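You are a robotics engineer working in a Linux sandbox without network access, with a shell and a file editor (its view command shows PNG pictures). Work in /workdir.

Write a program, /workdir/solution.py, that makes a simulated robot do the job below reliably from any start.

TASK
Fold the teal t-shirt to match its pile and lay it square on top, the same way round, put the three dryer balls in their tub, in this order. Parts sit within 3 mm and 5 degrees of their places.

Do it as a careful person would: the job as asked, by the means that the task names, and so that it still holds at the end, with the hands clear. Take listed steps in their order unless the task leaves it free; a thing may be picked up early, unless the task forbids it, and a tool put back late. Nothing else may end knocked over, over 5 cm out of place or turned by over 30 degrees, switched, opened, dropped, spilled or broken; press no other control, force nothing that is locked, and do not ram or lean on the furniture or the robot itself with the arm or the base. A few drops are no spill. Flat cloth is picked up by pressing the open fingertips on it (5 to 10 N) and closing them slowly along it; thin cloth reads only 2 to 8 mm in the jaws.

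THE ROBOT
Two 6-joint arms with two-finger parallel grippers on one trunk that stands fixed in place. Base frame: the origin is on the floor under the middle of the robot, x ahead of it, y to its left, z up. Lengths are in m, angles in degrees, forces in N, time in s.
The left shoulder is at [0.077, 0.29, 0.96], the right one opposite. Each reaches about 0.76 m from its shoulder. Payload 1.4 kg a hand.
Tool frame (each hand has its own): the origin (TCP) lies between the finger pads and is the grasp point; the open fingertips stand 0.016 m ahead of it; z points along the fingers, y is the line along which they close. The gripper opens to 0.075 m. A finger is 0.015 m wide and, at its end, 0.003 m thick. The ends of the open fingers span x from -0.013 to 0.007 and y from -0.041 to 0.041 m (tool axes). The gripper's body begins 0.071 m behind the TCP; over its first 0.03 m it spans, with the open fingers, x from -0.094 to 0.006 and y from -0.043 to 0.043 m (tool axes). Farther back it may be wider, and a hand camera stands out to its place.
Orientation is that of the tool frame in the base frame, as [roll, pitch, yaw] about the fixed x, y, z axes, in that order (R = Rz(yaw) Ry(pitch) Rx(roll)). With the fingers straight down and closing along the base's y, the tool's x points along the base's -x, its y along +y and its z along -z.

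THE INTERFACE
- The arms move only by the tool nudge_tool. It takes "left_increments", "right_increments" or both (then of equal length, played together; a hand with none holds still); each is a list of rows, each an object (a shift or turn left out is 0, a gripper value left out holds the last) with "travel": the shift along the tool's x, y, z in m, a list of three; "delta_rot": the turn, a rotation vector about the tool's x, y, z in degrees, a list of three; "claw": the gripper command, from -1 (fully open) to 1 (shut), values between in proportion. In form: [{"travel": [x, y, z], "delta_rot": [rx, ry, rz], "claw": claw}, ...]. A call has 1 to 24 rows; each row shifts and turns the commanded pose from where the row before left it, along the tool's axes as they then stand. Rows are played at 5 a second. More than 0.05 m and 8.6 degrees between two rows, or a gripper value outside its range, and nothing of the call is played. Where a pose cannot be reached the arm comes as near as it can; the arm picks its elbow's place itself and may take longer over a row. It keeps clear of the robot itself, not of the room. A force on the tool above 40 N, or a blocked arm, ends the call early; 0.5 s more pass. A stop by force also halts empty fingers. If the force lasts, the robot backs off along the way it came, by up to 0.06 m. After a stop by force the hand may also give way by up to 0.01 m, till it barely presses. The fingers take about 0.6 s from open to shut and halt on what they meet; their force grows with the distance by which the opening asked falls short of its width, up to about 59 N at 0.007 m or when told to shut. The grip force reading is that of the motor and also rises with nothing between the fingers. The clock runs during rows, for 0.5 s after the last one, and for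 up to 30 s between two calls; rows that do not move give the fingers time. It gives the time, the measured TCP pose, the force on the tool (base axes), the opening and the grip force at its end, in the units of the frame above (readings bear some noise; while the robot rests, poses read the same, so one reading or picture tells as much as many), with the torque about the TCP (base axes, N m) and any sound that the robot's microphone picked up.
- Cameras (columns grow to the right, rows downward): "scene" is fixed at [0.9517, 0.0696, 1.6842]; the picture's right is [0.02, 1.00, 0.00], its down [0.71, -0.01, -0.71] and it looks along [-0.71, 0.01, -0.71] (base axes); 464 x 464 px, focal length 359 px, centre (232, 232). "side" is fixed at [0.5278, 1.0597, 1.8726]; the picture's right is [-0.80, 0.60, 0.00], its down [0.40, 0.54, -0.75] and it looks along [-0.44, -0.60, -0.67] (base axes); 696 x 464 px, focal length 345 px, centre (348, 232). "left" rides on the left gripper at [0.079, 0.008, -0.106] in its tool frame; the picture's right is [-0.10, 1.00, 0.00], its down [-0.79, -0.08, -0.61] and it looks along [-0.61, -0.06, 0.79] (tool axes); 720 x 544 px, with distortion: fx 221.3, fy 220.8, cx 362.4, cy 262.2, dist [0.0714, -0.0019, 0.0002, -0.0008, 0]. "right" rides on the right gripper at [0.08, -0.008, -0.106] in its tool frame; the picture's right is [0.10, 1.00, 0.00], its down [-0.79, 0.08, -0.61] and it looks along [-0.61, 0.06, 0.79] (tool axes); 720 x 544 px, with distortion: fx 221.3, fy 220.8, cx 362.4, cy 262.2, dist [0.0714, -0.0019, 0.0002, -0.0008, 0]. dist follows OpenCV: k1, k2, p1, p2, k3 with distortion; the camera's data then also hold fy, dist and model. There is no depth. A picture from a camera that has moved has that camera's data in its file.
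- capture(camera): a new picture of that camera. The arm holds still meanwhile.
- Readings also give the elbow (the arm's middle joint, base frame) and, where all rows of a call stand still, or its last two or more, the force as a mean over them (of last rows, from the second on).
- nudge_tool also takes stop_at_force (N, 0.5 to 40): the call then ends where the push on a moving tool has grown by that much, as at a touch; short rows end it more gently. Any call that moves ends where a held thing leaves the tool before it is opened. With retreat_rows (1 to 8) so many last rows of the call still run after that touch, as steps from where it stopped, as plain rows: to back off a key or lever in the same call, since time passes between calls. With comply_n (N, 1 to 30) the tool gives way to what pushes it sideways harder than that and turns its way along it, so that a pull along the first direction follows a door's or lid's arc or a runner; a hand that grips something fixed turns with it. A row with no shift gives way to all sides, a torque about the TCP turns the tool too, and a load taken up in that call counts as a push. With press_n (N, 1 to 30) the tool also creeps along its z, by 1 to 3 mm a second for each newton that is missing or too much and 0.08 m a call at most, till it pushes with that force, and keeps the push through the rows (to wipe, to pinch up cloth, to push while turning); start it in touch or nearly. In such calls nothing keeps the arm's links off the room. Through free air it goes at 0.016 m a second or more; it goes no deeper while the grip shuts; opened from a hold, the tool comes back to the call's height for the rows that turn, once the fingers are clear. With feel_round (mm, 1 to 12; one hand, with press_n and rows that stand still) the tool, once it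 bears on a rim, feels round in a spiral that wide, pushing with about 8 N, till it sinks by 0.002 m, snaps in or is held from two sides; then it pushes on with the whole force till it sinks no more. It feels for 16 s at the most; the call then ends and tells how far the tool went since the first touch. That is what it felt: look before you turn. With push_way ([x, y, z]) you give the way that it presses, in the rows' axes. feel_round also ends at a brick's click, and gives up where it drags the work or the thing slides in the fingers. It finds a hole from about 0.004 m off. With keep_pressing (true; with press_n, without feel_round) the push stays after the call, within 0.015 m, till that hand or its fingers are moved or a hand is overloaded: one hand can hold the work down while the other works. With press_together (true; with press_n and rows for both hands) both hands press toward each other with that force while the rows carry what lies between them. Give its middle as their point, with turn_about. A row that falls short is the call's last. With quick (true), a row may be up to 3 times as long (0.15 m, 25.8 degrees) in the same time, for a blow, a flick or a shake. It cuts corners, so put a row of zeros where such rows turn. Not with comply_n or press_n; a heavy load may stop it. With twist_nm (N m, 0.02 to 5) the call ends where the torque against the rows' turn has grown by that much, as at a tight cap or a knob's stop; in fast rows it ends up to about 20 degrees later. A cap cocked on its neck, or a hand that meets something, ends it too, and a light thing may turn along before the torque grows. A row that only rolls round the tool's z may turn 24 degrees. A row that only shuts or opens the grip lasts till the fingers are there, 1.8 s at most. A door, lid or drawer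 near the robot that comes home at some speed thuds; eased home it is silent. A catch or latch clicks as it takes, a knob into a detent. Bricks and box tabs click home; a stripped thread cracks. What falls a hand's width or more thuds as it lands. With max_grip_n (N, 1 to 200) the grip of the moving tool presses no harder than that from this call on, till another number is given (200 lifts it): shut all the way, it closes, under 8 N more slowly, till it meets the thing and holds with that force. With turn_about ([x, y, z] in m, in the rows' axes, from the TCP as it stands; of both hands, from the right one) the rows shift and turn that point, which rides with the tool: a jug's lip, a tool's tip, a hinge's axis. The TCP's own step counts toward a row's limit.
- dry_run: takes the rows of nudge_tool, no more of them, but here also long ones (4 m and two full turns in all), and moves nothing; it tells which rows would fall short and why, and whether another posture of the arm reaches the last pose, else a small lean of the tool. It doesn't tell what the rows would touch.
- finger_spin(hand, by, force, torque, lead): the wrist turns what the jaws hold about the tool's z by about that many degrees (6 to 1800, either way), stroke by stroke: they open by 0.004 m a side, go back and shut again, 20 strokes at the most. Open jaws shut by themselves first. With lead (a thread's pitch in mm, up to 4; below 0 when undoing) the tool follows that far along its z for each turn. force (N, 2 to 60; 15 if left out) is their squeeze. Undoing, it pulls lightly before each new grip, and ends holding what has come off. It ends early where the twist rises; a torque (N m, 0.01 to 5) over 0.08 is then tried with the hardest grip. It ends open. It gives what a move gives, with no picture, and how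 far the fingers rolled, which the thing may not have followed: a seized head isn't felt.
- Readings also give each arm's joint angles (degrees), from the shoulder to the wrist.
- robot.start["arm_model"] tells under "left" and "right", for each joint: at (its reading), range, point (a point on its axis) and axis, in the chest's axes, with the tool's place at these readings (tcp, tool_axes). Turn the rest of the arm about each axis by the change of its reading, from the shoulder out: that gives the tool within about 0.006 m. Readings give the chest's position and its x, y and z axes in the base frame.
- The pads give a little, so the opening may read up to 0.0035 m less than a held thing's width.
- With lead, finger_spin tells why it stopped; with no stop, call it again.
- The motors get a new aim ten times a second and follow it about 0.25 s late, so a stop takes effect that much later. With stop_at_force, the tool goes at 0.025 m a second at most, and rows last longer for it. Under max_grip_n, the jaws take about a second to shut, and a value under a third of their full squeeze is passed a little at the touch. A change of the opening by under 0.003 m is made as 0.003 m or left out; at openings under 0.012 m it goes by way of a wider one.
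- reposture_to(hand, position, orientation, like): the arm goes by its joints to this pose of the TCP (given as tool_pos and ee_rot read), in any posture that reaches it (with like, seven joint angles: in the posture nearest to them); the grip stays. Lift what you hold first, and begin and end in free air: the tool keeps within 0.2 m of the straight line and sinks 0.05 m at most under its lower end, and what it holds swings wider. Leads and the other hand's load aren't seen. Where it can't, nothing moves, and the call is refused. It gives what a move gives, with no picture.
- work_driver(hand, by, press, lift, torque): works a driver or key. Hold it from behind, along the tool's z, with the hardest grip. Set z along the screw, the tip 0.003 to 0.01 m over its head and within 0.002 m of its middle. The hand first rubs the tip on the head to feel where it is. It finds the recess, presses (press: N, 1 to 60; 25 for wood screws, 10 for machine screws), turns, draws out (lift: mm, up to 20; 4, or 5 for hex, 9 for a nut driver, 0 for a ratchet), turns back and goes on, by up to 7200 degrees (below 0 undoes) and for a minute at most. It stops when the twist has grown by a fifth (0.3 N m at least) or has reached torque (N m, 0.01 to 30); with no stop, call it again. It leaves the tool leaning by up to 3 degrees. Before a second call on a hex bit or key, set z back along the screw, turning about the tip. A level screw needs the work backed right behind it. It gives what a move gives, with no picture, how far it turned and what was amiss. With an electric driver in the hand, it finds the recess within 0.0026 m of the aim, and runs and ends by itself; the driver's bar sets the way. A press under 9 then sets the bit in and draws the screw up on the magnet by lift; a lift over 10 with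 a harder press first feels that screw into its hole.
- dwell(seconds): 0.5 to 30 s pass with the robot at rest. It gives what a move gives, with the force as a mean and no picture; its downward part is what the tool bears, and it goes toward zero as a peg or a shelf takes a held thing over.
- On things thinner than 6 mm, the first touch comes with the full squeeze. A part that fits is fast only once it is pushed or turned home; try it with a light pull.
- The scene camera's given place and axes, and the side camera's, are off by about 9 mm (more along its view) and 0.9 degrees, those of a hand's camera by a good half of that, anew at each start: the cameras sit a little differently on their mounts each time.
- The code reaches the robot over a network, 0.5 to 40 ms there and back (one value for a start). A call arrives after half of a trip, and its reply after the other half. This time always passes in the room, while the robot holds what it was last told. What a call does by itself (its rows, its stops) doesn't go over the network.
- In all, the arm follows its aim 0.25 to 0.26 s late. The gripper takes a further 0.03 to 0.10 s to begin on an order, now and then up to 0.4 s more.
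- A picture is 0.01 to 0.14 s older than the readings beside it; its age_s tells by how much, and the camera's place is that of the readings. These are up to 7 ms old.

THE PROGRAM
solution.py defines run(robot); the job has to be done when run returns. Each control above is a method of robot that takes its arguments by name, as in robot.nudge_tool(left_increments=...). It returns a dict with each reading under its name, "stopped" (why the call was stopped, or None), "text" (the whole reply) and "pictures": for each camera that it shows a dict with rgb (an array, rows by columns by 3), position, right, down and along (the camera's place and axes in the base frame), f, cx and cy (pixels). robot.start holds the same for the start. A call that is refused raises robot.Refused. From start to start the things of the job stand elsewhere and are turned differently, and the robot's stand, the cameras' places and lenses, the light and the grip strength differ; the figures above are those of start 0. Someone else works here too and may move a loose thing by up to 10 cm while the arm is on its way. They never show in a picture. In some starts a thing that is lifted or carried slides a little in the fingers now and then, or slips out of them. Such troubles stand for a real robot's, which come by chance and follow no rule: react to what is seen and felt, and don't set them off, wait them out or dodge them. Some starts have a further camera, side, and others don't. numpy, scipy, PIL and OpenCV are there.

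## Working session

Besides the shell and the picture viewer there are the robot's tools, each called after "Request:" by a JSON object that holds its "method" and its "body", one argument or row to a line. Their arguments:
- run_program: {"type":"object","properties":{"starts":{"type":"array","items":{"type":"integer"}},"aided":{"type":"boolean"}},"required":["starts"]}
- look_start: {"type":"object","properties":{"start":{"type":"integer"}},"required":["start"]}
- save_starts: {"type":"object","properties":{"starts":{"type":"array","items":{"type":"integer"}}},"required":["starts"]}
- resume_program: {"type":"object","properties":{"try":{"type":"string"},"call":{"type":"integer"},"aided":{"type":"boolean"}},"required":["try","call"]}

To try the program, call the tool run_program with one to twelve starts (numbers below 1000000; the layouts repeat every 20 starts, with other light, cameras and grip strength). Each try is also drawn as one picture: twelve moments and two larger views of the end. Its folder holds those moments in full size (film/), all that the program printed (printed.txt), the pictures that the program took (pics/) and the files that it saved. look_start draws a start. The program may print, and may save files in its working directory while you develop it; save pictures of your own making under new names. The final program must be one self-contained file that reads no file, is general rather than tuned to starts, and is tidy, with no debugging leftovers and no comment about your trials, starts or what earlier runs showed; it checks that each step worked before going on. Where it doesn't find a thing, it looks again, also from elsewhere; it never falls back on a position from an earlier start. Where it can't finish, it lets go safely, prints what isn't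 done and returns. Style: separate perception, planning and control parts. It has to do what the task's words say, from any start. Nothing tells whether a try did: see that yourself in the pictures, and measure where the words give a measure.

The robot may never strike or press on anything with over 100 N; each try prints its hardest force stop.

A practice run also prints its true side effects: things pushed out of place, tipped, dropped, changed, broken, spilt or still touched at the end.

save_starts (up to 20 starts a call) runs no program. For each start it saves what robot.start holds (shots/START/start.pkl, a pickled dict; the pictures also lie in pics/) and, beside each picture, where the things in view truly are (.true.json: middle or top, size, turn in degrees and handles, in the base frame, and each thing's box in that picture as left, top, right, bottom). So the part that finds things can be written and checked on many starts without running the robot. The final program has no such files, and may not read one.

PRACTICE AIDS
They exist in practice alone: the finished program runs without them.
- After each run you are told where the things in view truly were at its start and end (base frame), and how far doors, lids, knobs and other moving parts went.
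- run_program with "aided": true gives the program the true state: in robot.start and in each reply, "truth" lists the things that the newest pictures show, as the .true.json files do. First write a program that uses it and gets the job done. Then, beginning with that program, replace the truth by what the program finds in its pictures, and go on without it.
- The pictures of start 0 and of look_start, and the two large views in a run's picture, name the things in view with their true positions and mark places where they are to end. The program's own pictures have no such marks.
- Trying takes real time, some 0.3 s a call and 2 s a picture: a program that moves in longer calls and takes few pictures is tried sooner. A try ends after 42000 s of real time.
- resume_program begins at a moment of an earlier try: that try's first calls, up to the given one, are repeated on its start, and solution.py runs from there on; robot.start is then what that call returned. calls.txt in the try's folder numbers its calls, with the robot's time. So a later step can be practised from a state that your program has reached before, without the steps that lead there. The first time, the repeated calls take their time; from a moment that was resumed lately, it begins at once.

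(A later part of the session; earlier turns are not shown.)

```bash
cd /workdir; ls -la . src tools exp; wc -l src/* tools/* exp/*
```

```text
.:
total 76
drwxr-xr-x 11 agent agent  4096 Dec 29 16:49 .
drwxr-xr-x 22 root  root   4096 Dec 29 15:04 ..
drwx------  3 agent agent  4096 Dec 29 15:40 .config
drwxr-xr-x  2 agent agent  4096 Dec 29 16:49 exp
drwxr-xr-x  2 agent agent  4096 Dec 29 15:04 pics
drwxr-xr-x 24 agent agent  4096 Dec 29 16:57 runs
drwxr-xr-x 42 agent agent  4096 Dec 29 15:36 shots
-rw-r--r--  1 agent agent 25644 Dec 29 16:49 solution.py
drwxr-xr-x  2 agent agent  4096 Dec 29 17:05 src
drwxr-xr-x  3 agent agent  4096 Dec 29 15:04 start0
drwxr-xr-x  3 agent agent  4096 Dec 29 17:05 tools
drwxr-xr-x  2 agent agent  4096 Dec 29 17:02 view

exp:
total 12
drwxr-xr-x  2 agent agent 4096 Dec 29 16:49 .
drwxr-xr-x 11 agent agent 4096 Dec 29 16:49 ..
-rw-r--r--  1 agent agent 3754 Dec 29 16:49 p1.py

src:
total 48
drwxr-xr-x  2 agent agent 4096 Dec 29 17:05 .
drwxr-xr-x 11 agent agent 4096 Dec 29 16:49 ..
-rw-r--r--  1 agent agent 1551 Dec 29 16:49 10_geometry.py
-rw-r--r--  1 agent agent 8611 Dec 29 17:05 20_camera.py
-rw-r--r--  1 agent agent 8692 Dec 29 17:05 22_scene.py
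-rw-r--r--  1 agent agent 7286 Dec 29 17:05 30_motion.py
-rw-r--r--  1 agent agent 4027 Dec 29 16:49 40_control.py

tools:
total 64
drwxr-xr-x  3 agent agent 4096 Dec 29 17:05 .
drwxr-xr-x 11 agent agent 4096 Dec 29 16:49 ..
drwxr-xr-x  2 agent agent 4096 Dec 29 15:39 __pycache__
-rw-r--r--  1 agent agent  407 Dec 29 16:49 build.py
-rw-r--r--  1 agent agent  931 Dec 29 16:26 cam.py
-rw-r--r--  1 agent agent 5433 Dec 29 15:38 dev.py
-rw-r--r--  1 agent agent 1478 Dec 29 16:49 harness.py
-rw-r--r--  1 agent agent 1836 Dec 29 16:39 manh_test.py
-rw-r--r--  1 agent agent  992 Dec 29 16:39 manh_test2.py
-rw-r--r--  1 agent agent 2104 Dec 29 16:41 manh_test3.py
-rw-r--r--  1 agent agent  899 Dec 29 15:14 mont.py
-rw-r--r--  1 agent agent 2275 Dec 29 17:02 offline.py
-rw-r--r--  1 agent agent 1207 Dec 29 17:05 t_scene.py
-rw-r--r--  1 agent agent 3289 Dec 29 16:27 truepose.py
-rw-r--r--  1 agent agent 2053 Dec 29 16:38 viewsearch.py
     54 src/10_geometry.py
    187 src/20_camera.py
    190 src/22_scene.py
    124 src/30_motion.py
     92 src/40_control.py
      0 tools/__pycache__
      7 tools/build.py
     14 tools/cam.py
     87 tools/dev.py
     23 tools/harness.py
     27 tools/manh_test.py
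     13 tools/manh_test2.py
     33 tools/manh_test3.py
     15 tools/mont.py
     37 tools/offline.py
     10 tools/t_scene.py
     53 tools/truepose.py
     24 tools/viewsearch.py
     51 exp/p1.py
   1041 totalwc: tools/__pycache__: Is a directory
```

```bash
cd /workdir; cat src/10_geometry.py src/20_camera.py src/22_scene.py
```

```text
"""Fold the teal t-shirt, lay it on its pile, then put the three dryer balls in their tub."""
from dataclasses import dataclass

import cv2
import numpy as np
from scipy import ndimage
from scipy.optimize import least_squares
from scipy.spatial.transform import Rotation, Slerp

HANDS = ("left", "right")
OTHER = {"left": "right", "right": "left"}


class Trouble(Exception):
    """A step did not come off."""


# ======================================================================================
# Geometry
# ======================================================================================

def unit(vector):
    vector = np.asarray(vector, float)
    return vector / max(np.linalg.norm(vector), 1e-9)


def distance(a, b):
    return float(np.linalg.norm(np.subtract(a, b)))


def heading_of(vector):
    return float(np.degrees(np.arctan2(vector[1], vector[0])))


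def way_of(heading):
    return np.array([np.cos(np.radians(heading)), np.sin(np.radians(heading))])


def left_of(way):
    return np.array([-way[1], way[0]])


def wrap(angle, period=360.0):
    return (angle + period / 2) % period - period / 2


def at(place, height):
    return np.array([place[0], place[1], height], float)


def attitude(heading=0.0, lean=0.0, roll=0.0):
    """Fingers down, leant out toward the heading, then rolled. Unrolled jaws close across the heading."""
    angles = np.stack(np.broadcast_arrays(heading, np.negative(lean), roll), -1)
    return Rotation.from_euler("ZYZ", angles, degrees=True) * Rotation.from_euler("y", 180, degrees=True)


# ======================================================================================
# Perception: the hand cameras and the view from above
# ======================================================================================

class View:
    """A hand camera's picture, and the camera's pose."""

    def __init__(self, picture, tcp, turn, opening):
        self.rgb = np.ascontiguousarray(picture["rgb"])
        self.lens = np.array([[picture["f"], 0, picture["cx"]], [0, picture.get("fy", picture["f"]), picture["cy"]], [0, 0, 1]])
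        self.dist = np.array(picture.get("dist", np.zeros(5)), float)
        self.axes = np.array([picture["right"], picture["down"], picture["along"]], float)
        self.position = np.array(picture["position"], float)
        self.tcp, self.turn, self.opening = tcp, turn, opening

    def pixels(self, points):
        local = (np.asarray(points, float) - self.position) @ self.axes.T
        flat = local[..., :2] / np.maximum(local[..., 2:], 1e-3)
        square = np.minimum((flat ** 2).sum(-1, keepdims=True), 9.0)
        return flat * (1 + self.dist[0] * square + self.dist[1] * square ** 2) * self.lens.diagonal()[:2] + self.lens[:2, 2]

    def rays(self, pixels):
        flat = cv2.undistortPointsIter(np.asarray(pixels, float).reshape(-1, 1, 2), self.lens, self.dist, None, None,
                                       (cv2.TERM_CRITERIA_COUNT, 25, 0)).reshape(-1, 2)
        rays = np.column_stack([flat, np.ones(len(flat))]) @ self.axes
        return rays / np.linalg.norm(rays, axis=1, keepdims=True)

    def fingertips(self, shift=0.0):
        tips = np.array([[0.005, side * (self.opening / 2 + 0.0015), 0.014] for side in (-1, 1)])
        return self.pixels(self.tcp + self.turn.apply(tips - shift))

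    def hand_mask(self):
        """The part of the picture that the camera's own hand covers."""
        mask = np.zeros(self.rgb.shape[:2], np.uint8)
        width = 80 + 1000 * self.opening
        for tip, side in zip(self.fingertips(), (-1, 1)):
            finger = np.array([(-7, -5), (7, -7), (width, 115), (width, 320), (-24, 320), (-22, 110)]) * (side, 1)
            cv2.fillPoly(mask, [np.round(tip + finger).astype(np.int32)], 1)
        mask[340:, 225:535] = 1
        return mask > 0

    def sample(self, points):
        """Colours at a grid of points, and which of them this view really shows."""
        pixels = (self.pixels(points) - 0.5).astype(np.float32)
        return (cv2.remap(self.rgb, pixels, None, cv2.INTER_LINEAR, borderMode=cv2.BORDER_REPLICATE),
                cv2.remap((~self.hand_mask()).astype(np.uint8), pixels, None, cv2.INTER_NEAREST) > 0)

    def correct(self, mount_error, tilt):
        """Shift the camera on its mount, and turn the whole hand about its fingers."""
        self.position = self.tcp + tilt.apply(self.position + self.turn.apply(mount_error) - self.tcp)
        self.axes, self.turn = tilt.apply(self.axes), tilt * self.turn


def find_mount_error(views):
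    """How far the camera sits off its given place on the hand, from where the open fingertips show."""
    view = views[0]
    brightest = np.max([v.rgb.max(-1) for v in views], axis=0).astype(float)
    found = []
    for column, row in view.fingertips().astype(int):
        window = brightest[row - 22:row + 23, column - 22:column + 23]
        finger = np.argwhere(window < (window.min() + np.median(window[:6])) / 2)
        top = finger[:, 0].min()
        found.append([column - 21.5 + finger[finger[:, 0] <= top + 1, 1].mean(), row - 22 + top])

    def misfit(shift):
        return np.r_[(view.fingertips(shift) - found).ravel(), shift / 0.004]

    shift = least_squares(misfit, np.zeros(3), x_scale=0.001).x
    return shift if np.linalg.norm(shift) < 0.016 else np.zeros(3)


def find_tilt(view, guess, doubt):
    """The turn that makes the straight edges in the picture upright, or level and square to the robot."""
    segments = cv2.createLineSegmentDetector().detect(cv2.cvtColor(view.rgb, cv2.COLOR_RGB2GRAY))[0]
    if segments is None:
        return guess
    segments = segments.reshape(-1, 2, 2) + 0.5
    lengths = np.linalg.norm(segments[:, 0] - segments[:, 1], axis=1)
    columns, rows = np.clip(segments.mean(1), 0, np.array(view.rgb.shape[1::-1]) - 1).astype(int).T
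    keep = (lengths > 14) & ~view.hand_mask()[rows, columns]
    if keep.sum() < 10:
        return guess
    segments, lengths = segments[keep], lengths[keep]
    normals = np.cross(view.rays(segments[:, 0]), view.rays(segments[:, 1]))
    normals /= np.linalg.norm(normals, axis=1, keepdims=True)
    offsets = np.stack(np.meshgrid(*[np.radians(np.linspace(-doubt, doubt, 13))] * 3), -1).reshape(-1, 3)
    trials = Rotation.from_rotvec(offsets) * guess
    misses = np.abs(trials.as_matrix() @ normals.T).min(1)
    tilt = trials[(np.exp(-0.5 * (misses / 0.02) ** 2) @ lengths).argmax()]
    noise = 0.004 + 0.18 / lengths
    stiffness = (3 / np.radians(doubt)) ** 2
    for width in (3, 2, 1.5, 1, 1, 1, 1):
        turned = tilt.apply(normals)
        along = np.eye(3)[np.abs(turned).argmin(1)]
        miss, slope = (turned * along).sum(1), np.cross(turned, along)
        weighted = slope.T / noise ** 2 / (1 + (miss / (width * noise)) ** 2) ** 2
        pull = weighted @ miss + stiffness * (tilt * guess.inv()).as_rotvec()
        tilt = Rotation.from_rotvec(-np.linalg.solve(weighted @ slope + stiffness * np.eye(3), pull)) * tilt
    return tilt


def shares(rgb):
    rgb = rgb.astype(np.float32)
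    return np.moveaxis(rgb / (rgb.sum(-1, keepdims=True) + 12), -1, 0)


def is_teal(rgb):
    red, green, blue = shares(rgb)
    return (green + blue - 2 * red > 0.2) & (blue < 1.3 * green) & (green < 1.45 * blue)


def is_wood(rgb):
    red, green, blue = shares(rgb)
    return (red - blue > 0.085) & (green - blue > 0.35 * (red - blue)) & (red > 0.99 * green) & (rgb.max(-1) > 95)


def is_purple(rgb):
    red, green, blue = shares(rgb)
    return (blue - green > 0.13) & (red - green > 0.03)


def is_white(rgb):
    return (np.ptp(shares(rgb), axis=0) < 0.07) & (rgb.min(-1) > 110)


class Grid:
    """Square cells over a level area; arrays on it have x along their rows' index and y along their columns'."""

    def __init__(self, low, high, step=0.002):
        self.low, self.step = np.array(low, float), step
        self.shape = tuple(np.round((np.array(high) - self.low) / step).astype(int) + 1)

    def points(self, height):
        places = self.place(np.moveaxis(np.indices(self.shape), 0, -1))
        return np.dstack([places, np.full(self.shape, height)])

    def place(self, cells):
        return self.low + np.asarray(cells) * self.step

    def cell(self, places):
        return np.round((np.asarray(places)[..., :2] - self.low) / self.step).astype(int)

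    def value(self, array, places):
        cells = np.clip(self.cell(places), 0, np.array(self.shape) - 1)
        return array[cells[..., 0], cells[..., 1]]

    def disc(self, radius):
        return cv2.getStructuringElement(cv2.MORPH_ELLIPSE, (2 * round(radius / self.step) + 1,) * 2)

    def paint(self, corners):
        mask = np.zeros(self.shape, np.uint8)
        cv2.fillPoly(mask, [np.round((np.asarray(corners) - self.low)[:, ::-1] / self.step * 8).astype(np.int32)], 1, shift=3)
        return mask > 0


class Eyes:
    """Takes pictures with the hand cameras and puts their poses right, since the wrists' readings are degrees off."""

    def __init__(self, robot, arms):
        self.robot, self.arms = robot, arms
        self.mount_error = {hand: np.zeros(3) for hand in HANDS}
        self.usual_tilt = {}

    def shoot(self, hand):
        picture = self.robot.capture(camera=hand)["pictures"][hand]
        return View(picture, self.arms.place(hand), self.arms.turn(hand), self.arms.opening(hand))

    def calibrate(self, hand, views):
        self.mount_error[hand] = find_mount_error(views)
        tilts = []
        for view in views:
            tilt = find_tilt(view, Rotation.identity(), 8.0)
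            tilts.append(self.arm_swing(hand, view).inv().apply(tilt.as_rotvec()))
            view.correct(self.mount_error[hand], tilt)
        self.usual_tilt[hand] = np.median(tilts, axis=0)

    def look(self, hand):
        view = self.shoot(hand)
        guess = Rotation.from_rotvec(self.arm_swing(hand, view).apply(self.usual_tilt[hand]))
        view.correct(self.mount_error[hand], find_tilt(view, guess, 4.0))
        return view

    @staticmethod
    def arm_swing(hand, view):
        return Rotation.from_euler("z", bearing(hand, view.tcp + view.turn.apply(WRIST_IN_TOOL)), degrees=True)


# ======================================================================================
# Perception: the table and the things on it
# ======================================================================================

WORK_AREA = Grid((0.12, -0.7), (0.9, 0.7))
BALL_RADIUS = 0.0245


@dataclass
class Box:
    """A level rectangle: its middle, the way of its length, length, width and height above the floor."""
    middle: np.ndarray
    way: np.ndarray
    length: float
    width: float
    height: float

    def place(self, along, across):
        return self.middle + along * self.way + across * left_of(self.way)

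    def local(self, places):
        return (np.asarray(places)[..., :2] - self.middle) @ np.column_stack([self.way, left_of(self.way)])

    def corners(self, margin=0.0):
        return np.array([self.place(a * (self.length / 2 + margin), b * (self.width / 2 + margin))
                         for a, b in ((-1, -1), (-1, 1), (1, 1), (1, -1))])


@dataclass
class Table:
    """The top's height, its near and left edges, and where the free part in front of the robot ends on the right."""
    height: float
    near: float
    left: float
    right: float


def blobs(grid, mask, least_area):
    """The connected parts of a mask, largest first."""
    count, labels, stats, _ = cv2.connectedComponentsWithStats(mask.astype(np.uint8))
    order = 1 + np.argsort(-stats[1:, cv2.CC_STAT_AREA])
    return [labels == index for index in order if stats[index, cv2.CC_STAT_AREA] * grid.step ** 2 > least_area]


def morph(grid, mask, operation, radius):
    return cv2.morphologyEx(mask.astype(np.uint8), operation, grid.disc(radius)) > 0


def places_of(grid, mask):
    return grid.place(np.argwhere(mask))


def footprint(views, grid, height, test):
    """Cells that pass a colour test in all the views that show them, and the cells that are shown at all."""
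    points = grid.points(height)
    passed, seen = np.ones(grid.shape, bool), np.zeros(grid.shape, bool)
    for view in views:
        rgb, shown = view.sample(points)
        passed &= test(rgb) | ~shown
        seen |= shown
    return passed & seen, seen


def find_height(views, grid, heights, test):
    """The height at which the views agree best about what passes a colour test."""
    def discord(height):
        samples = [view.sample(grid.points(height)) for view in views]
        shown = np.sum([shown for _, shown in samples], axis=0)
        passed = np.sum([test(rgb) & shown for rgb, shown in samples], axis=0)
        return (passed * (shown - passed)).sum() / max((passed * (shown - 1)).sum(), 1) if (passed > 1).any() else 1.0

    return float(min(heights, key=discord))


def box_around(grid, mask, toward, height, trim=0.015):
    """The rectangle that a blob fills, its length about along toward; small bumps on its sides are left out."""
    places = places_of(grid, mask)
    best = None
    for heading in heading_of(toward) + np.arange(-45.0, 45.0, 1.0):
        axes = np.column_stack([way_of(heading), left_of(way_of(heading))])
        low, high = np.quantile(places[::3] @ axes, [trim, 1 - trim], axis=0)
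        if best is None or np.prod(high - low) < np.prod(best[2]):
            best = axes @ (low + high) / 2, axes[:, 0], high - low
    return Box(best[0], best[1], *(best[2] / (1 - 2 * trim)), height)


def find_table(views):
    coarse = Grid((0.15, -0.7), (0.9, 0.7), 0.006)
    height = find_height(views, coarse, np.arange(0.6, 0.9, 0.02), is_wood)
    return find_height(views, coarse, height + np.arange(-0.02, 0.021, 0.004), is_wood)


def find_free_part(views, height):
    grid = WORK_AREA
    bare, _ = footprint(views, grid, height, lambda rgb: is_wood(rgb) | is_teal(rgb))
    parts = blobs(grid, morph(grid, bare, cv2.MORPH_OPEN, 0.006), 0.2)
    if not parts:
        raise Trouble("no table in sight")
    top = parts[0]
    near = grid.low[0] + grid.step * np.median(top.argmax(0)[top.any(0)][100:-100])
    rows = top[grid.cell([near + 0.05, 0])[0]:grid.cell([near + 0.5, 0])[0]]
    left = grid.low[1] + grid.step * np.median(rows.shape[1] - 1 - rows[:, ::-1].argmax(1))
    taken = ~morph(grid, top, cv2.MORPH_CLOSE, 0.004)
    taken[:grid.cell([near + 0.03, 0])[0]] = taken[grid.cell([near + 0.55, 0])[0]:] = False
    taken[:, grid.cell([0, left - 0.03])[1]:] = False
    things = [places_of(grid, part)[:, 1] for part in blobs(grid, morph(grid, taken, cv2.MORPH_OPEN, 0.02), 0.015)]
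    return Table(height, near, left, max([np.quantile(thing, 0.98) for thing in things], default=-0.3))


def find_cloths(views, height, grid=WORK_AREA):
    """The teal things, each as the mask of its outline and the mask of the white print on it."""
    cloth, _ = footprint(views, grid, height, lambda rgb: is_teal(rgb) | is_white(rgb))
    dyed = cloth & ~footprint(views, grid, height, lambda rgb: ~is_teal(rgb))[0]
    found = []
    for part in blobs(grid, morph(grid, dyed, cv2.MORPH_CLOSE, 0.004), 0.008):
        hull = grid.paint(cv2.convexHull(places_of(grid, part).astype(np.float32))[:, 0])
        near = morph(grid, part, cv2.MORPH_DILATE, 0.004)
        for patch in blobs(grid, morph(grid, hull & cloth & ~part, cv2.MORPH_OPEN, 0.004), 0.0002):
            rim = morph(grid, patch, cv2.MORPH_DILATE, 0.004) & ~patch
            if near[rim].mean() > 0.55:
                part = part | morph(grid, patch, cv2.MORPH_DILATE, 0.004) & hull
        whole = ndimage.binary_fill_holes(part)
        found.append((whole, whole & morph(grid, cloth & ~dyed, cv2.MORPH_OPEN, 0.004)))
    return found


def find_pile(views, table, top=None):
    """The top of the pile, its length pointing from the printed fold to the collar."""
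    def fullness(cloth):
        box = box_around(WORK_AREA, cloth[0], (1, 0), 0.0)
        return (cloth[0] & WORK_AREA.paint(box.corners())).sum() / (cloth[0] | WORK_AREA.paint(box.corners())).sum()

    cloths = find_cloths(views, top or table.height + 0.03)
    if not cloths:
        return None
    outline, printed = max(cloths, key=fullness)
    if fullness((outline, printed)) < 0.88 or not printed.any():
        return None
    middle, mark = places_of(WORK_AREA, outline).mean(0), places_of(WORK_AREA, printed).mean(0)
    if top is not None:
        return box_around(WORK_AREA, outline, middle - mark, top)
    around = Grid(mark - 0.09, mark + 0.09)
    return find_pile(views, table, find_height(views, around, table.height + np.arange(0.01, 0.12, 0.003), is_white))


def find_balls(views, height, grid=WORK_AREA):
    """Middles of the purple balls, taken to lie at this height."""
    purple, _ = footprint(views, grid, height, is_purple)
    depth = ndimage.distance_transform_edt(morph(grid, purple, cv2.MORPH_CLOSE, 0.004)) * grid.step
    depth = cv2.GaussianBlur(depth, (0, 0), 0.003 / grid.step)
    balls = []
    while depth.max() > 0.4 * BALL_RADIUS and len(balls) < 6:
        peak = grid.place(np.unravel_index(depth.argmax(), depth.shape))
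        apart = np.linalg.norm(grid.points(height)[..., :2] - peak, axis=-1)
        core = depth * (apart < 0.6 * BALL_RADIUS) > 0.7 * depth.max()
        balls.append(at(places_of(grid, core).mean(0), height))
        depth[apart < 1.35 * BALL_RADIUS] = 0
    return balls


def yellowness(rgb):
    red, _, blue = shares(cv2.GaussianBlur(rgb, (0, 0), 1.5))
    return red - blue


def find_board_tint(view, balls):
    """How yellow the board looks round the balls."""
    ring = np.array([way_of(heading) * 1.6 * BALL_RADIUS for heading in range(0, 360, 6)])
    rgb, shown = view.sample(np.array([ball + np.pad(ring, ((0, 0), (0, 1))) for ball in balls]))
    red, _, blue = shares(rgb)
    tints = (red - blue)[shown & ~is_purple(rgb)]
    return float(np.quantile(tints, 0.35)) if len(tints) else None


def find_tub(view, height, board_tint, grid=WORK_AREA):
    """The tub: a roundish rectangle that is whiter than the board it stands on."""
    rgb, shown = view.sample(grid.points(height))
    white = shown & (yellowness(rgb) < board_tint - 0.016) & ~is_teal(rgb)
    purple = morph(grid, is_purple(rgb), cv2.MORPH_DILATE, 0.006)
    best = None
    for part in blobs(grid, morph(grid, white & ~purple & (rgb.min(-1) > 70), cv2.MORPH_OPEN, 0.008), 0.003):
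        hull = grid.paint(cv2.convexHull(places_of(grid, part).astype(np.float32))[:, 0])
        box = box_around(grid, hull, (1, 0), height)
        rim = morph(grid, hull, cv2.MORPH_DILATE, 0.012) & ~hull
        if 0.09 < min(box.length, box.width) and max(box.length, box.width) < 0.2 and shown[rim].mean() > 0.93 \
                and is_wood(rgb)[rim].mean() > 0.1 and (best is None or part.sum() > best[0]):
            best = part.sum(), box
```

```bash
cd /workdir; cat src/30_motion.py src/40_control.py tools/harness.py tools/build.py tools/offline.py tools/t_scene.py exp/p1.py
```

```text
# ======================================================================================
# Planning: what the arms can reach, and the rows that take them there
# ======================================================================================

SHOULDER = {"left": np.array([0.06, 0.3, 0.96]), "right": np.array([0.06, -0.3, 0.96])}
UPPER_ARM, FOREARM, WRIST_LINK = 0.264, 0.252, 0.074
WRIST_IN_TOOL = np.array([-0.0434, 0.0, -0.1666])
ROW_TIME = 0.2
# Spheres (x, y, z, radius in the tool frame) that enclose the camera, the gripper's body and the wrist.
HAND_SPHERES = np.array([[0.079, 0, -0.110, 0.026], [-0.066, 0.02, -0.092, 0.030], [-0.066, -0.02, -0.092, 0.030],
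                         [-0.020, 0.02, -0.092, 0.030], [-0.020, -0.02, -0.092, 0.030],
                         [-0.043, 0, -0.160, 0.042], [-0.043, 0, -0.230, 0.042]])


def bearing(hand, place):
    place = np.asarray(place)
    return np.degrees(np.arctan2(place[..., 1] - SHOULDER[hand][1], place[..., 0] - SHOULDER[hand][0]))


def reach_margin(hand, places, axes):
    """Room, in about degrees, that the joints have left at these tool poses; below 0 out of reach."""
    wrist = places + axes @ WRIST_IN_TOOL - SHOULDER[hand]
    radius = np.hypot(wrist[..., 0], wrist[..., 1])
    out = np.stack([wrist[..., 0] / radius, wrist[..., 1] / radius, np.zeros_like(radius)], -1)
    side = np.cross([0, 0, 1.0], out)
    fingers = axes[..., 2]
    swing = np.arcsin(np.clip((fingers * side).sum(-1), -1, 1))
    pitch = np.arctan2((fingers * out).sum(-1), fingers[..., 2]) % (2 * np.pi)
    forward = radius - 0.02 - WRIST_LINK * np.sin(pitch)
    upward = wrist[..., 2] - WRIST_LINK * np.cos(pitch)
    span = np.hypot(forward, upward)
    elbow = np.arccos(np.clip((span ** 2 - UPPER_ARM ** 2 - FOREARM ** 2) / (2 * UPPER_ARM * FOREARM), -1, 1))
    shoulder = np.arctan2(forward, upward) - np.arctan2(FOREARM * np.sin(elbow), UPPER_ARM + FOREARM * np.cos(elbow))
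    link = out * np.sin(pitch)[..., None] + np.array([0, 0, 1.0]) * np.cos(pitch)[..., None]
    unrolled = np.cross(side, link)
    roll = np.arctan2((axes[..., 0] * np.cross(fingers, unrolled)).sum(-1), (axes[..., 0] * unrolled).sum(-1))
    joints = np.degrees([1.53 - abs(pitch - shoulder - elbow - 0.24), 1.53 - abs(swing), 2.05 - abs(roll),
                         shoulder + 1.5, 2.05 - shoulder, 2.75 - elbow])
    return np.minimum(joints.min(0) - 1.0, (UPPER_ARM + FOREARM - 0.006 - span) * 500)


def hand_spheres(places, axes):
    """Centres of the hand's spheres, shaped (..., sphere, 3)."""
    return np.asarray(places)[..., None, :] + np.swapaxes(axes @ HAND_SPHERES[:, :3].T, -1, -2)


def lean_into_reach(hand, places, wishes):
    """The wished attitudes along a path, each leant out from the shoulder by as little as its reach needs."""
    leans = np.arange(0.0, 131.0, 2.0)
    pivots = -np.stack([-np.sin(np.radians(bearing(hand, places))), np.cos(np.radians(bearing(hand, places))),
                        np.zeros(len(places))], -1)
    turns = Rotation.from_rotvec((pivots[:, None] * leans[:, None]).reshape(-1, 3), degrees=True).as_matrix()
    axes = turns.reshape(len(places), -1, 3, 3) @ wishes.as_matrix()[:, None]
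    reachable = reach_margin(hand, places[:, None], axes) > 1.0
    if not reachable.any(1).all():
        raise Trouble(f"the {hand} hand cannot reach {places[~reachable.any(1)][0].round(2)}")
    return Rotation.from_rotvec(pivots * leans[reachable.argmax(1), None], degrees=True) * wishes


def plan_rows(starts, paths, speeds):
    """Poses, one a row, along paths that the hands go together.

    starts: hand -> (place, attitude, wished attitude); paths: hand -> [(place, wished attitude)];
    speeds: m/s for each leg."""
    shares = np.linspace(0, 1, 13)[1:]
    quick = max(speeds) > 0.24
    steps = np.repeat(speeds, len(shares)) * ROW_TIME
    tracks, durations = {}, np.full(len(steps), 1e-4)
    for hand, path in paths.items():
        place, turn, wish = starts[hand]
        corners = np.array([place] + [point for point, _ in path])
        stations = (np.arange(len(path))[:, None] + shares).ravel()
        places = np.column_stack([np.interp(stations, range(len(corners)), column) for column in corners.T])
        wishes = Slerp(range(len(corners)), Rotation.concatenate([wish] + [w for _, w in path]))(stations)
        turns = Rotation.concatenate([turn, lean_into_reach(hand, places, wishes)])
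        places = np.vstack([place, places])
        turned = np.degrees((turns[:-1].inv() * turns[1:]).magnitude())
        durations = np.max([durations, np.linalg.norm(np.diff(places, axis=0), axis=1) / steps,
                            turned / (20.0 if quick else 8.2)], axis=0)
        tracks[hand] = places, turns
    legs = durations.reshape(len(speeds), -1)
    clock = np.r_[0, np.cumsum(legs * (np.ceil(legs.sum(1) - 0.02).clip(1) / legs.sum(1))[:, None])]
    ticks = np.minimum(np.arange(1, round(clock[-1]) + 1), clock[-1])
    return {hand: (np.column_stack([np.interp(ticks, clock, column) for column in places.T]), Slerp(clock, turns)(ticks))
            for hand, (places, turns) in tracks.items()}, quick


def fingertip_offset(axes):
    """From the TCP to the middle of the fingertips' lowest edge."""
    lowest = -0.003 - 0.009 * np.clip(axes[..., 2, 0] / 0.2, -1, 1)
    return axes[..., 0] * lowest[..., None] + axes[..., 2] * 0.016


ATTITUDES = attitude(*[grid.ravel() for grid in np.meshgrid(
    np.arange(-180, 180, 7.5), np.r_[0:46:3, 50:81:6], np.arange(-180, 180, 30.0))])


def choose_attitude(hand, tip, floor, obstacles=(), jaws=None, slack=25.0, like=None, tilt=1.0, above=0.07):
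    """The best attitude for working with the fingertips at tip, and a little above it; None if there is none.

    The hand stays clear of the floor and of the obstacles (spheres). Its jaws close about along the heading jaws
    and stand no more than tilt degrees off level; like is an attitude to stay near."""
    axes = ATTITUDES.as_matrix()
    fit = np.flatnonzero(np.abs(axes[:, 2, 1]) < np.sin(np.radians(tilt)) + 1e-6)
    axes = axes[fit]
    places = tip - fingertip_offset(axes)
    margin = np.minimum(reach_margin(hand, places - [0, 0, 0.012], axes), reach_margin(hand, places + [0, 0, above], axes))
    centres = hand_spheres(places, axes)
    clearance = (centres[..., 2] - HAND_SPHERES[:, 3]).min(-1) - floor + 0.01
    for sphere in obstacles:
        gaps = np.linalg.norm(centres - sphere[:3], axis=-1) - HAND_SPHERES[:, 3] - sphere[3]
        clearance = np.minimum(clearance, gaps.min(-1))
    lean, slant = np.degrees(np.arccos(np.clip(-axes[:, 2, 2], -1, 1))), np.degrees(np.arcsin(np.abs(axes[:, 2, 1]).clip(0, 1)))
    roll = wrap(np.degrees(np.arctan2(-axes[:, 1, 0], -axes[:, 0, 0])) - bearing(hand, tip))
    cost = (lean / 25) ** 2 + (slant / 25) ** 2 + (roll / 110) ** 4 + 3 / (1 + margin.clip(0))
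    cost += 3 * (1 - clearance / 0.035).clip(0) ** 2
    if jaws is not None:
        cost += (wrap(np.degrees(np.arctan2(axes[:, 1, 1], axes[:, 0, 1])) - jaws, 180) / slack) ** 2
    if like is not None:
        cost += (np.degrees((ATTITUDES[fit] * like.inv()).magnitude()) / 40) ** 2
    cost[(margin < 1.5) | (clearance < 0.012)] = np.inf
    return ATTITUDES[fit[cost.argmin()]] if np.isfinite(cost.min()) else None


# ======================================================================================
# Control: the arms and their fingers
# ======================================================================================

FULL_OPENING = 0.075


def claw_for(opening):
    return float(np.clip(1 - 2 * opening / FULL_OPENING, -1, 1))


class Arms:
    """Moves the hands to places in the base frame, keeping track of the poses they were last told."""

    def __init__(self, robot):
        self.robot = robot
        self.reading = robot.start
        self.aim = {hand: (self.place(hand), self.turn(hand)) for hand in HANDS}
        self.wish = {hand: self.turn(hand) for hand in HANDS}

    @property
    def time(self):
        return self.reading["t"]

    def place(self, hand):
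        return np.array(self.reading[f"{hand}_tool_pos"], float)

    def turn(self, hand):
        return Rotation.from_euler("xyz", self.reading[f"{hand}_ee_rot"], degrees=True)

    def opening(self, hand):
        return self.reading[f"{hand}_gripper_width"]

    def lag(self, hand):
        """How far the hand stands off the place it was told."""
        return self.place(hand) - self.aim[hand][0]

    def spheres(self, hand):
        return np.column_stack([hand_spheres(self.place(hand), self.turn(hand).as_matrix()), HAND_SPHERES[:, 3]])

    def plan(self, paths, speed):
        """Rows for paths of places, or of (place, attitude); a place alone keeps the attitude."""
        full = {}
        for hand, path in paths.items():
            full[hand], wish = [], self.wish[hand]
            for point in path:
                place, wish = point if isinstance(point, tuple) else (point, wish)
                full[hand].append((np.array(place, float), wish))
        legs = len(next(iter(full.values())))
        poses, quick = plan_rows({hand: (*self.aim[hand], self.wish[hand]) for hand in paths}, full,
                                 np.broadcast_to(speed, legs))
        rows = {}
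        for hand, (places, turns) in poses.items():
            before = Rotation.concatenate([self.aim[hand][1], turns])[:-1].inv()
            travels = before.apply(np.diff(np.vstack([self.aim[hand][0], places]), axis=0))
            rows[hand] = [{"travel": travel.tolist(), "delta_rot": turn.tolist()}
                          for travel, turn in zip(travels, (before * turns).as_rotvec(degrees=True))]
        return rows, poses, {hand: path[-1][1] for hand, path in full.items()}, quick

    def move(self, paths, speed=0.5, opening=None, rest=0, **options):
        rows, poses, wishes, quick = self.plan(paths, speed)
        count = len(next(iter(rows.values())))
        for hand in rows:
            if opening is not None:
                rows[hand][0]["claw"] = claw_for(opening)
            rows[hand] += [{"travel": [0.0, 0.0, 0.0]}] * rest
        if quick:
            options["quick"] = True
        for first in range(0, count + rest, 24):
            self.send({hand: rows[hand][first:first + 24] for hand in rows}, **options)
            last = min(first + 24, count) - 1
            for hand, (places, turns) in poses.items():
                self.aim[hand] = places[last], turns[last]
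        self.wish.update(wishes)

    def grip(self, hands, opening, **options):
        self.send({hand: [{"claw": claw_for(opening)}] for hand in hands}, **options)

    def wait(self, seconds):
        self.reading = self.robot.dwell(seconds=seconds)

    def send(self, rows, **options):
        try:
            self.reading = self.robot.nudge_tool(**{f"{hand}_increments": rows[hand] for hand in rows}, **options)
        except self.robot.Refused as refusal:
            raise Trouble(f"a move was refused: {refusal}") from refusal
        if self.reading["stopped"] or "out of reach" in self.reading["text"]:
            for hand in rows:
                self.aim[hand], self.wish[hand] = (self.place(hand), self.turn(hand)), self.turn(hand)
            raise Trouble(self.reading["stopped"] or "a hand fell short of its aim")
import os, sys, time, pickle, traceback
class Late(BaseException): pass
class Logged:
    "records every call in log.pkl"
    def __init__(s,robot,minutes=None):
        s.robot=robot; s.start=robot.start; s.Refused=robot.Refused; s.n=0; s.t0=time.time(); s.minutes=minutes
        s.truth=robot.start.get('truth'); s.now=robot.start.get('t',0); s.f=open('log.pkl','wb'); s.txt=open('notes.txt','w')
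        tag=os.path.basename(os.getcwd()); s.number=int(tag.split('start')[1].split('_')[0]) if 'start' in tag else 0
        s.dump({'name':'start',**{a:b for a,b in robot.start.items() if a!='pictures'}})
    def dump(s,e): pickle.dump(e,s.f); s.f.flush()
    def note(s,*a): print(f'{s.n} t={s.now:.0f}',*a,file=s.txt,flush=True)
    def thing(s,name): return [t for t in s.truth if t['name']==name]
    def __getattr__(s,name):
        def call(**k):
            if s.minutes and time.time()-s.t0>60*s.minutes: s.minutes=None; raise Late()
            t=time.time(); r=getattr(s.robot,name)(**k); s.n+=1
            e={a:b for a,b in r.items() if a!='pictures'}; f=sys._getframe(1); st=[]
            while f and len(st)<8: st.append(f.f_code.co_name); f=f.f_back
            e.update(name=name,args=k,real=time.time()-t,n=s.n,stack=st[::-1])
            if name=='capture': e['cam']={a:b for a,b in r['pictures'][k['camera']].items() if a!='rgb'}
            if r.get('truth'): s.truth=r['truth']
            s.now=r.get('t',s.now); s.dump(e); return r
        return call
"""build.py [exp file]: src/*.py (+ dev harness + experiment) -> solution.py"""
import sys,glob
t=''.join(open(f).read() for f in sorted(glob.glob('/workdir/src/*.py')))
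if len(sys.argv)>1:
    t+='\n\n'+open('/workdir/tools/harness.py').read()
    for f in sys.argv[1:]: t+='\n\n'+open(f).read()
open('/workdir/solution.py','w').write(t); compile(t,'solution.py','exec'); print(len(t.split('\n')),'lines')
"offline access to logged runs, with the current src"
import sys,glob,pickle,os,time; sys.path.insert(0,'/workdir/tools')
exec(compile(''.join(open(f).read() for f in sorted(glob.glob('/workdir/src/*.py'))),'src','exec'))
from mont import mont
np.set_printoptions(precision=3,suppress=True,linewidth=200)
def load(d):
    L=[]; f=open(d+'/log.pkl','rb')
    while True:
        try: L.append(pickle.load(f))
        except Exception: return L
def raw_views(d,hand=None):
    out=[]; last=None; F=iter(sorted([f for f in glob.glob(d+'/pics/*.png') if '/000_' not in f],key=lambda f:int(os.path.basename(f).split('_')[0])))
    for e in load(d):
        if e['name']=='capture': f=next(F)
        if 'left_tool_pos' in e: last=e
        if e['name']=='capture' and e['args']['camera'] in HANDS and hand in(None,e['args']['camera']):
            h=e['args']['camera']; pic=dict(e['cam'],rgb=cv2.imread(f)[:,:,::-1])
            v=View(pic,np.array(last[h+'_tool_pos']),Rotation.from_euler('xyz',last[h+'_ee_rot'],degrees=True),last[h+'_gripper_width']); v.hand=h; v.n=e['n']; v.stack=e['stack']; v.truth=e.get('truth'); out.append(v)
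    return out
def views(d,ncal=4):
    eyes=Eyes(None,None); V=raw_views(d)
    for h in HANDS:
        W=[v for v in V if v.hand==h]; eyes.calibrate(h,W[:ncal])
        for v in W[ncal:]:
            v.correct(eyes.mount_error[h],find_tilt(v,Rotation.from_rotvec(eyes.arm_swing(h,v).apply(eyes.usual_tilt[h])),4.0))
    return V
def show(rgb): return np.ascontiguousarray(rgb[::-1,::-1,::-1] if rgb.ndim==3 else (rgb[::-1,::-1]*255).astype(np.uint8))

def views005(st):
    d=f'/workdir/runs/005_start{st}/'; eyes=Eyes(None,None); V=[]
    for e in pickle.load(open(d+'log.pkl','rb')):
        if e['name']=='capture' and e['args']['camera'] in HANDS:
            h=e['args']['camera']; r=e['read']; v=View(dict(e['cam'],rgb=cv2.imread(d+e['file'])[:,:,::-1]),np.array(r[h+'_tool_pos']),Rotation.from_euler('xyz',r[h+'_ee_rot'],degrees=True),r[h+'_gripper_width']); v.hand=h; v.note=e['note']; V.append(v)
    for h in HANDS:
        W=[v for v in V if v.hand==h]; eyes.calibrate(h,W[:5])
        for v in W[5:]: v.correct(eyes.mount_error[h],find_tilt(v,Rotation.from_rotvec(eyes.arm_swing(h,v).apply(eyes.usual_tilt[h])),4.0))
    return V
exec(open('/workdir/tools/offline.py').read())
for d in sorted(glob.glob('/workdir/runs/00[67]_start*')):
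    V=views(d)[:8]; t=time.time(); L=load(d); tr=L[0]['truth']; R=[v for v in V if v.hand=='right']
    h=find_table(V); tb=find_free_part(V,0.74); t1=time.time()-t
    p=find_pile(V,tb); P=[x for x in tr if x['name'].startswith('folded')][0]
    p2=find_pile([R[0],R[3]],tb,p.height) if p else None
    bh=find_height(V,Grid((0.3,-0.4),(0.8,0.1),0.003),np.arange(0.75,0.81,0.003),is_purple); B=find_balls(R,bh)
    TB=np.array([x['centre'] for x in tr if x['name']=='dryer ball']); tint=find_board_tint(R[1],B); tub=find_tub(R[1],bh,tint)
    print(d[-8:],'h %.3f near %.3f left %.3f right %.3f'%(h,tb.near,tb.left,tb.right),'| pile',*[(np.round((q.middle-P['centre'][:2])*1000),round(heading_of(q.way)-P['turn']-90 if 'turn' in P else heading_of(q.way)),round(q.length*1000),round(q.width*1000),round(q.height*1000)) for q in (p,p2) if q],'| balls %.3f'%bh,[round(1000*np.linalg.norm(TB[:,:2]-b[:2],axis=1).min()) for b in B],'| tub',tub and (np.round((tub.middle-[0.675,-0.15])*1000),round(tub.length*1000),round(tub.width*1000),round(heading_of(tub.way))),'%.1f %.1f'%(t1,time.time()-t))
print(P)
def dry(bot,arms,paths):
    try: rows,poses,_,q=arms.plan(paths,0.7)
    except Trouble as t: return 'IK '+str(t)
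    r=bot.dry_run(**{h+'_increments':rows[h][:24] for h in rows}); return r['text'][:260].replace('\n',' | ')
def main(bot):
    arms=Arms(bot); eyes=Eyes(bot,arms)
    V=[((0.31,0.27,0.99),attitude(0,3),(0.31,-0.33,0.99),attitude(0,3)),
       ((0.42,0.22,1.07),attitude(0,22),(0.42,-0.25,1.07),attitude(0,22)),
       ((0.47,0.40,0.97),attitude(0,10),(0.55,-0.2,0.95),attitude(0,15)),
       ((0.33,0.12,1.06),attitude(0,18),(0.28,-0.4,1.06),attitude(0,18))]
    views={h:[] for h in HANDS}
    for pl,Rl,pr,Rr in V:
        arms.move({'left':[(pl,Rl)],'right':[(pr,Rr)]},rest=1)
        for h in HANDS: views[h].append(eyes.shoot(h))
        bot.note('lag',arms.lag('left').round(3),arms.lag('right').round(3))
    for h in HANDS: eyes.calibrate(h,views[h])
    arms.move({'left':[((0.4,0.3,1.0),attitude(0,10))],'right':[((0.4,-0.3,1.0),attitude(0,10))]})
    if bot.number%4==0:
        for z in (0.77,0.85,1.0,1.2,1.3):
            for y in (-0.1,0.02,0.15,0.3):
                out=[]
                for x in (0.30,0.26,0.22,0.18):
                    for roll in (0,90,-90):
                        R=attitude(roll,0)
                        t=dry(bot,arms,{'right':[((0.36,y,max(z,0.85)),R),((x,y,z),R)]}); out.append('IK' if t[:2]=='IK' else 'body' if 'body' in t else 'short' if 'short by' in t else 'ok')
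                bot.note('R',z,y,*out)
        bot.note(dry(bot,arms,{'right':[((0.4,0,0.9),attitude(0,0))]})); bot.note(dry(bot,arms,{'right':[((0.16,0,0.9),attitude(0,0))]}))
    if bot.number%4==1:
        for hl,hr,ll,lr in ((0,0,0,0),(-90,90,0,0),(-90,90,15,15),(-90,90,30,30),(-45,45,0,0),(-45,45,20,20)):
            for sep in (0.3,0.25,0.2,0.16,0.12):
                bot.note('pair',hl,hr,ll,sep,dry(bot,arms,{'left':[((0.35,0.3,0.9),attitude(hl,ll)),((0.35,0.1+sep/2,0.85),attitude(hl,ll))],'right':[((0.35,-0.1,0.9),attitude(hr,lr)),((0.35,0.1-sep/2,0.85),attitude(hr,lr))]})[:130])
        for p in ((0.28,-0.3,0.81),(0.24,-0.3,0.81),(0.4,-0.3,0.81),(0.48,-0.29,0.81),(0.45,-0.3,1.05),(0.3,-0.3,1.05)):
            for hd in (0,-45,-90,-135): bot.note('pileL',p,hd,dry(bot,arms,{'right':[((0.4,-0.55,1.0),attitude(0,10))]*2,'left':[((0.35,-0.1,0.95),attitude(hd,0)),(p,attitude(hd,0))]})[:130])
    balls=sorted([np.array(t['centre']) for t in bot.thing('dryer ball')],key=lambda b:-b[0]); tub=np.array([0.675,-0.15])
    spots=[tub+[0.028,0],tub+[-0.025,0.029],tub+[-0.025,-0.029]]
    for k,b in enumerate(balls):
        obs=[np.r_[o,0.025] for o in balls[k+1:]]
        R=choose_attitude('right',b,None,0.75,obs)
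        arms.move({'right':[(b+[0,0,0.14],R),b+[0,0,0.07]]},opening=0.075,rest=1); eyes.look('right')
        lag=arms.lag('right'); arms.move({'right':[b-lag]},0.1); bot.note('ball',k,(arms.place('right')-b).round(3))
        arms.grip(['right'],0,max_grip_n=(8,15,25)[bot.number%3]); bot.note('w',arms.opening('right'))
        s=at(spots[k],0.79); R=choose_attitude('right',s,None,0.75,obs); bot.note('R',R and R.apply([0,0,1]).round(2),R and R.apply([0,1,0]).round(2))
        arms.move({'right':[b+[0,0,0.09],(s+[0,0,0.06],R)]},0.2,rest=1); eyes.look('right'); lag=arms.lag('right')
        arms.move({'right':[s-lag]},0.1); bot.note('drop',(arms.place('right')-s).round(3),arms.opening('right'))
        arms.grip(['right'],0.06); arms.move({'right':[s+[0,0,0.07],((0.55,-0.2,0.95),attitude(0,15))]},0.2,opening=0.075,rest=1); eyes.look('right')
    bot.capture(camera='scene')
def run(robot):
    bot=Logged(robot,12)
    try: main(bot)
    except BaseException: bot.note(traceback.format_exc()); print('failed')
    print(time.strftime('%X',time.gmtime(bot.t0)),time.strftime('%X'))
```

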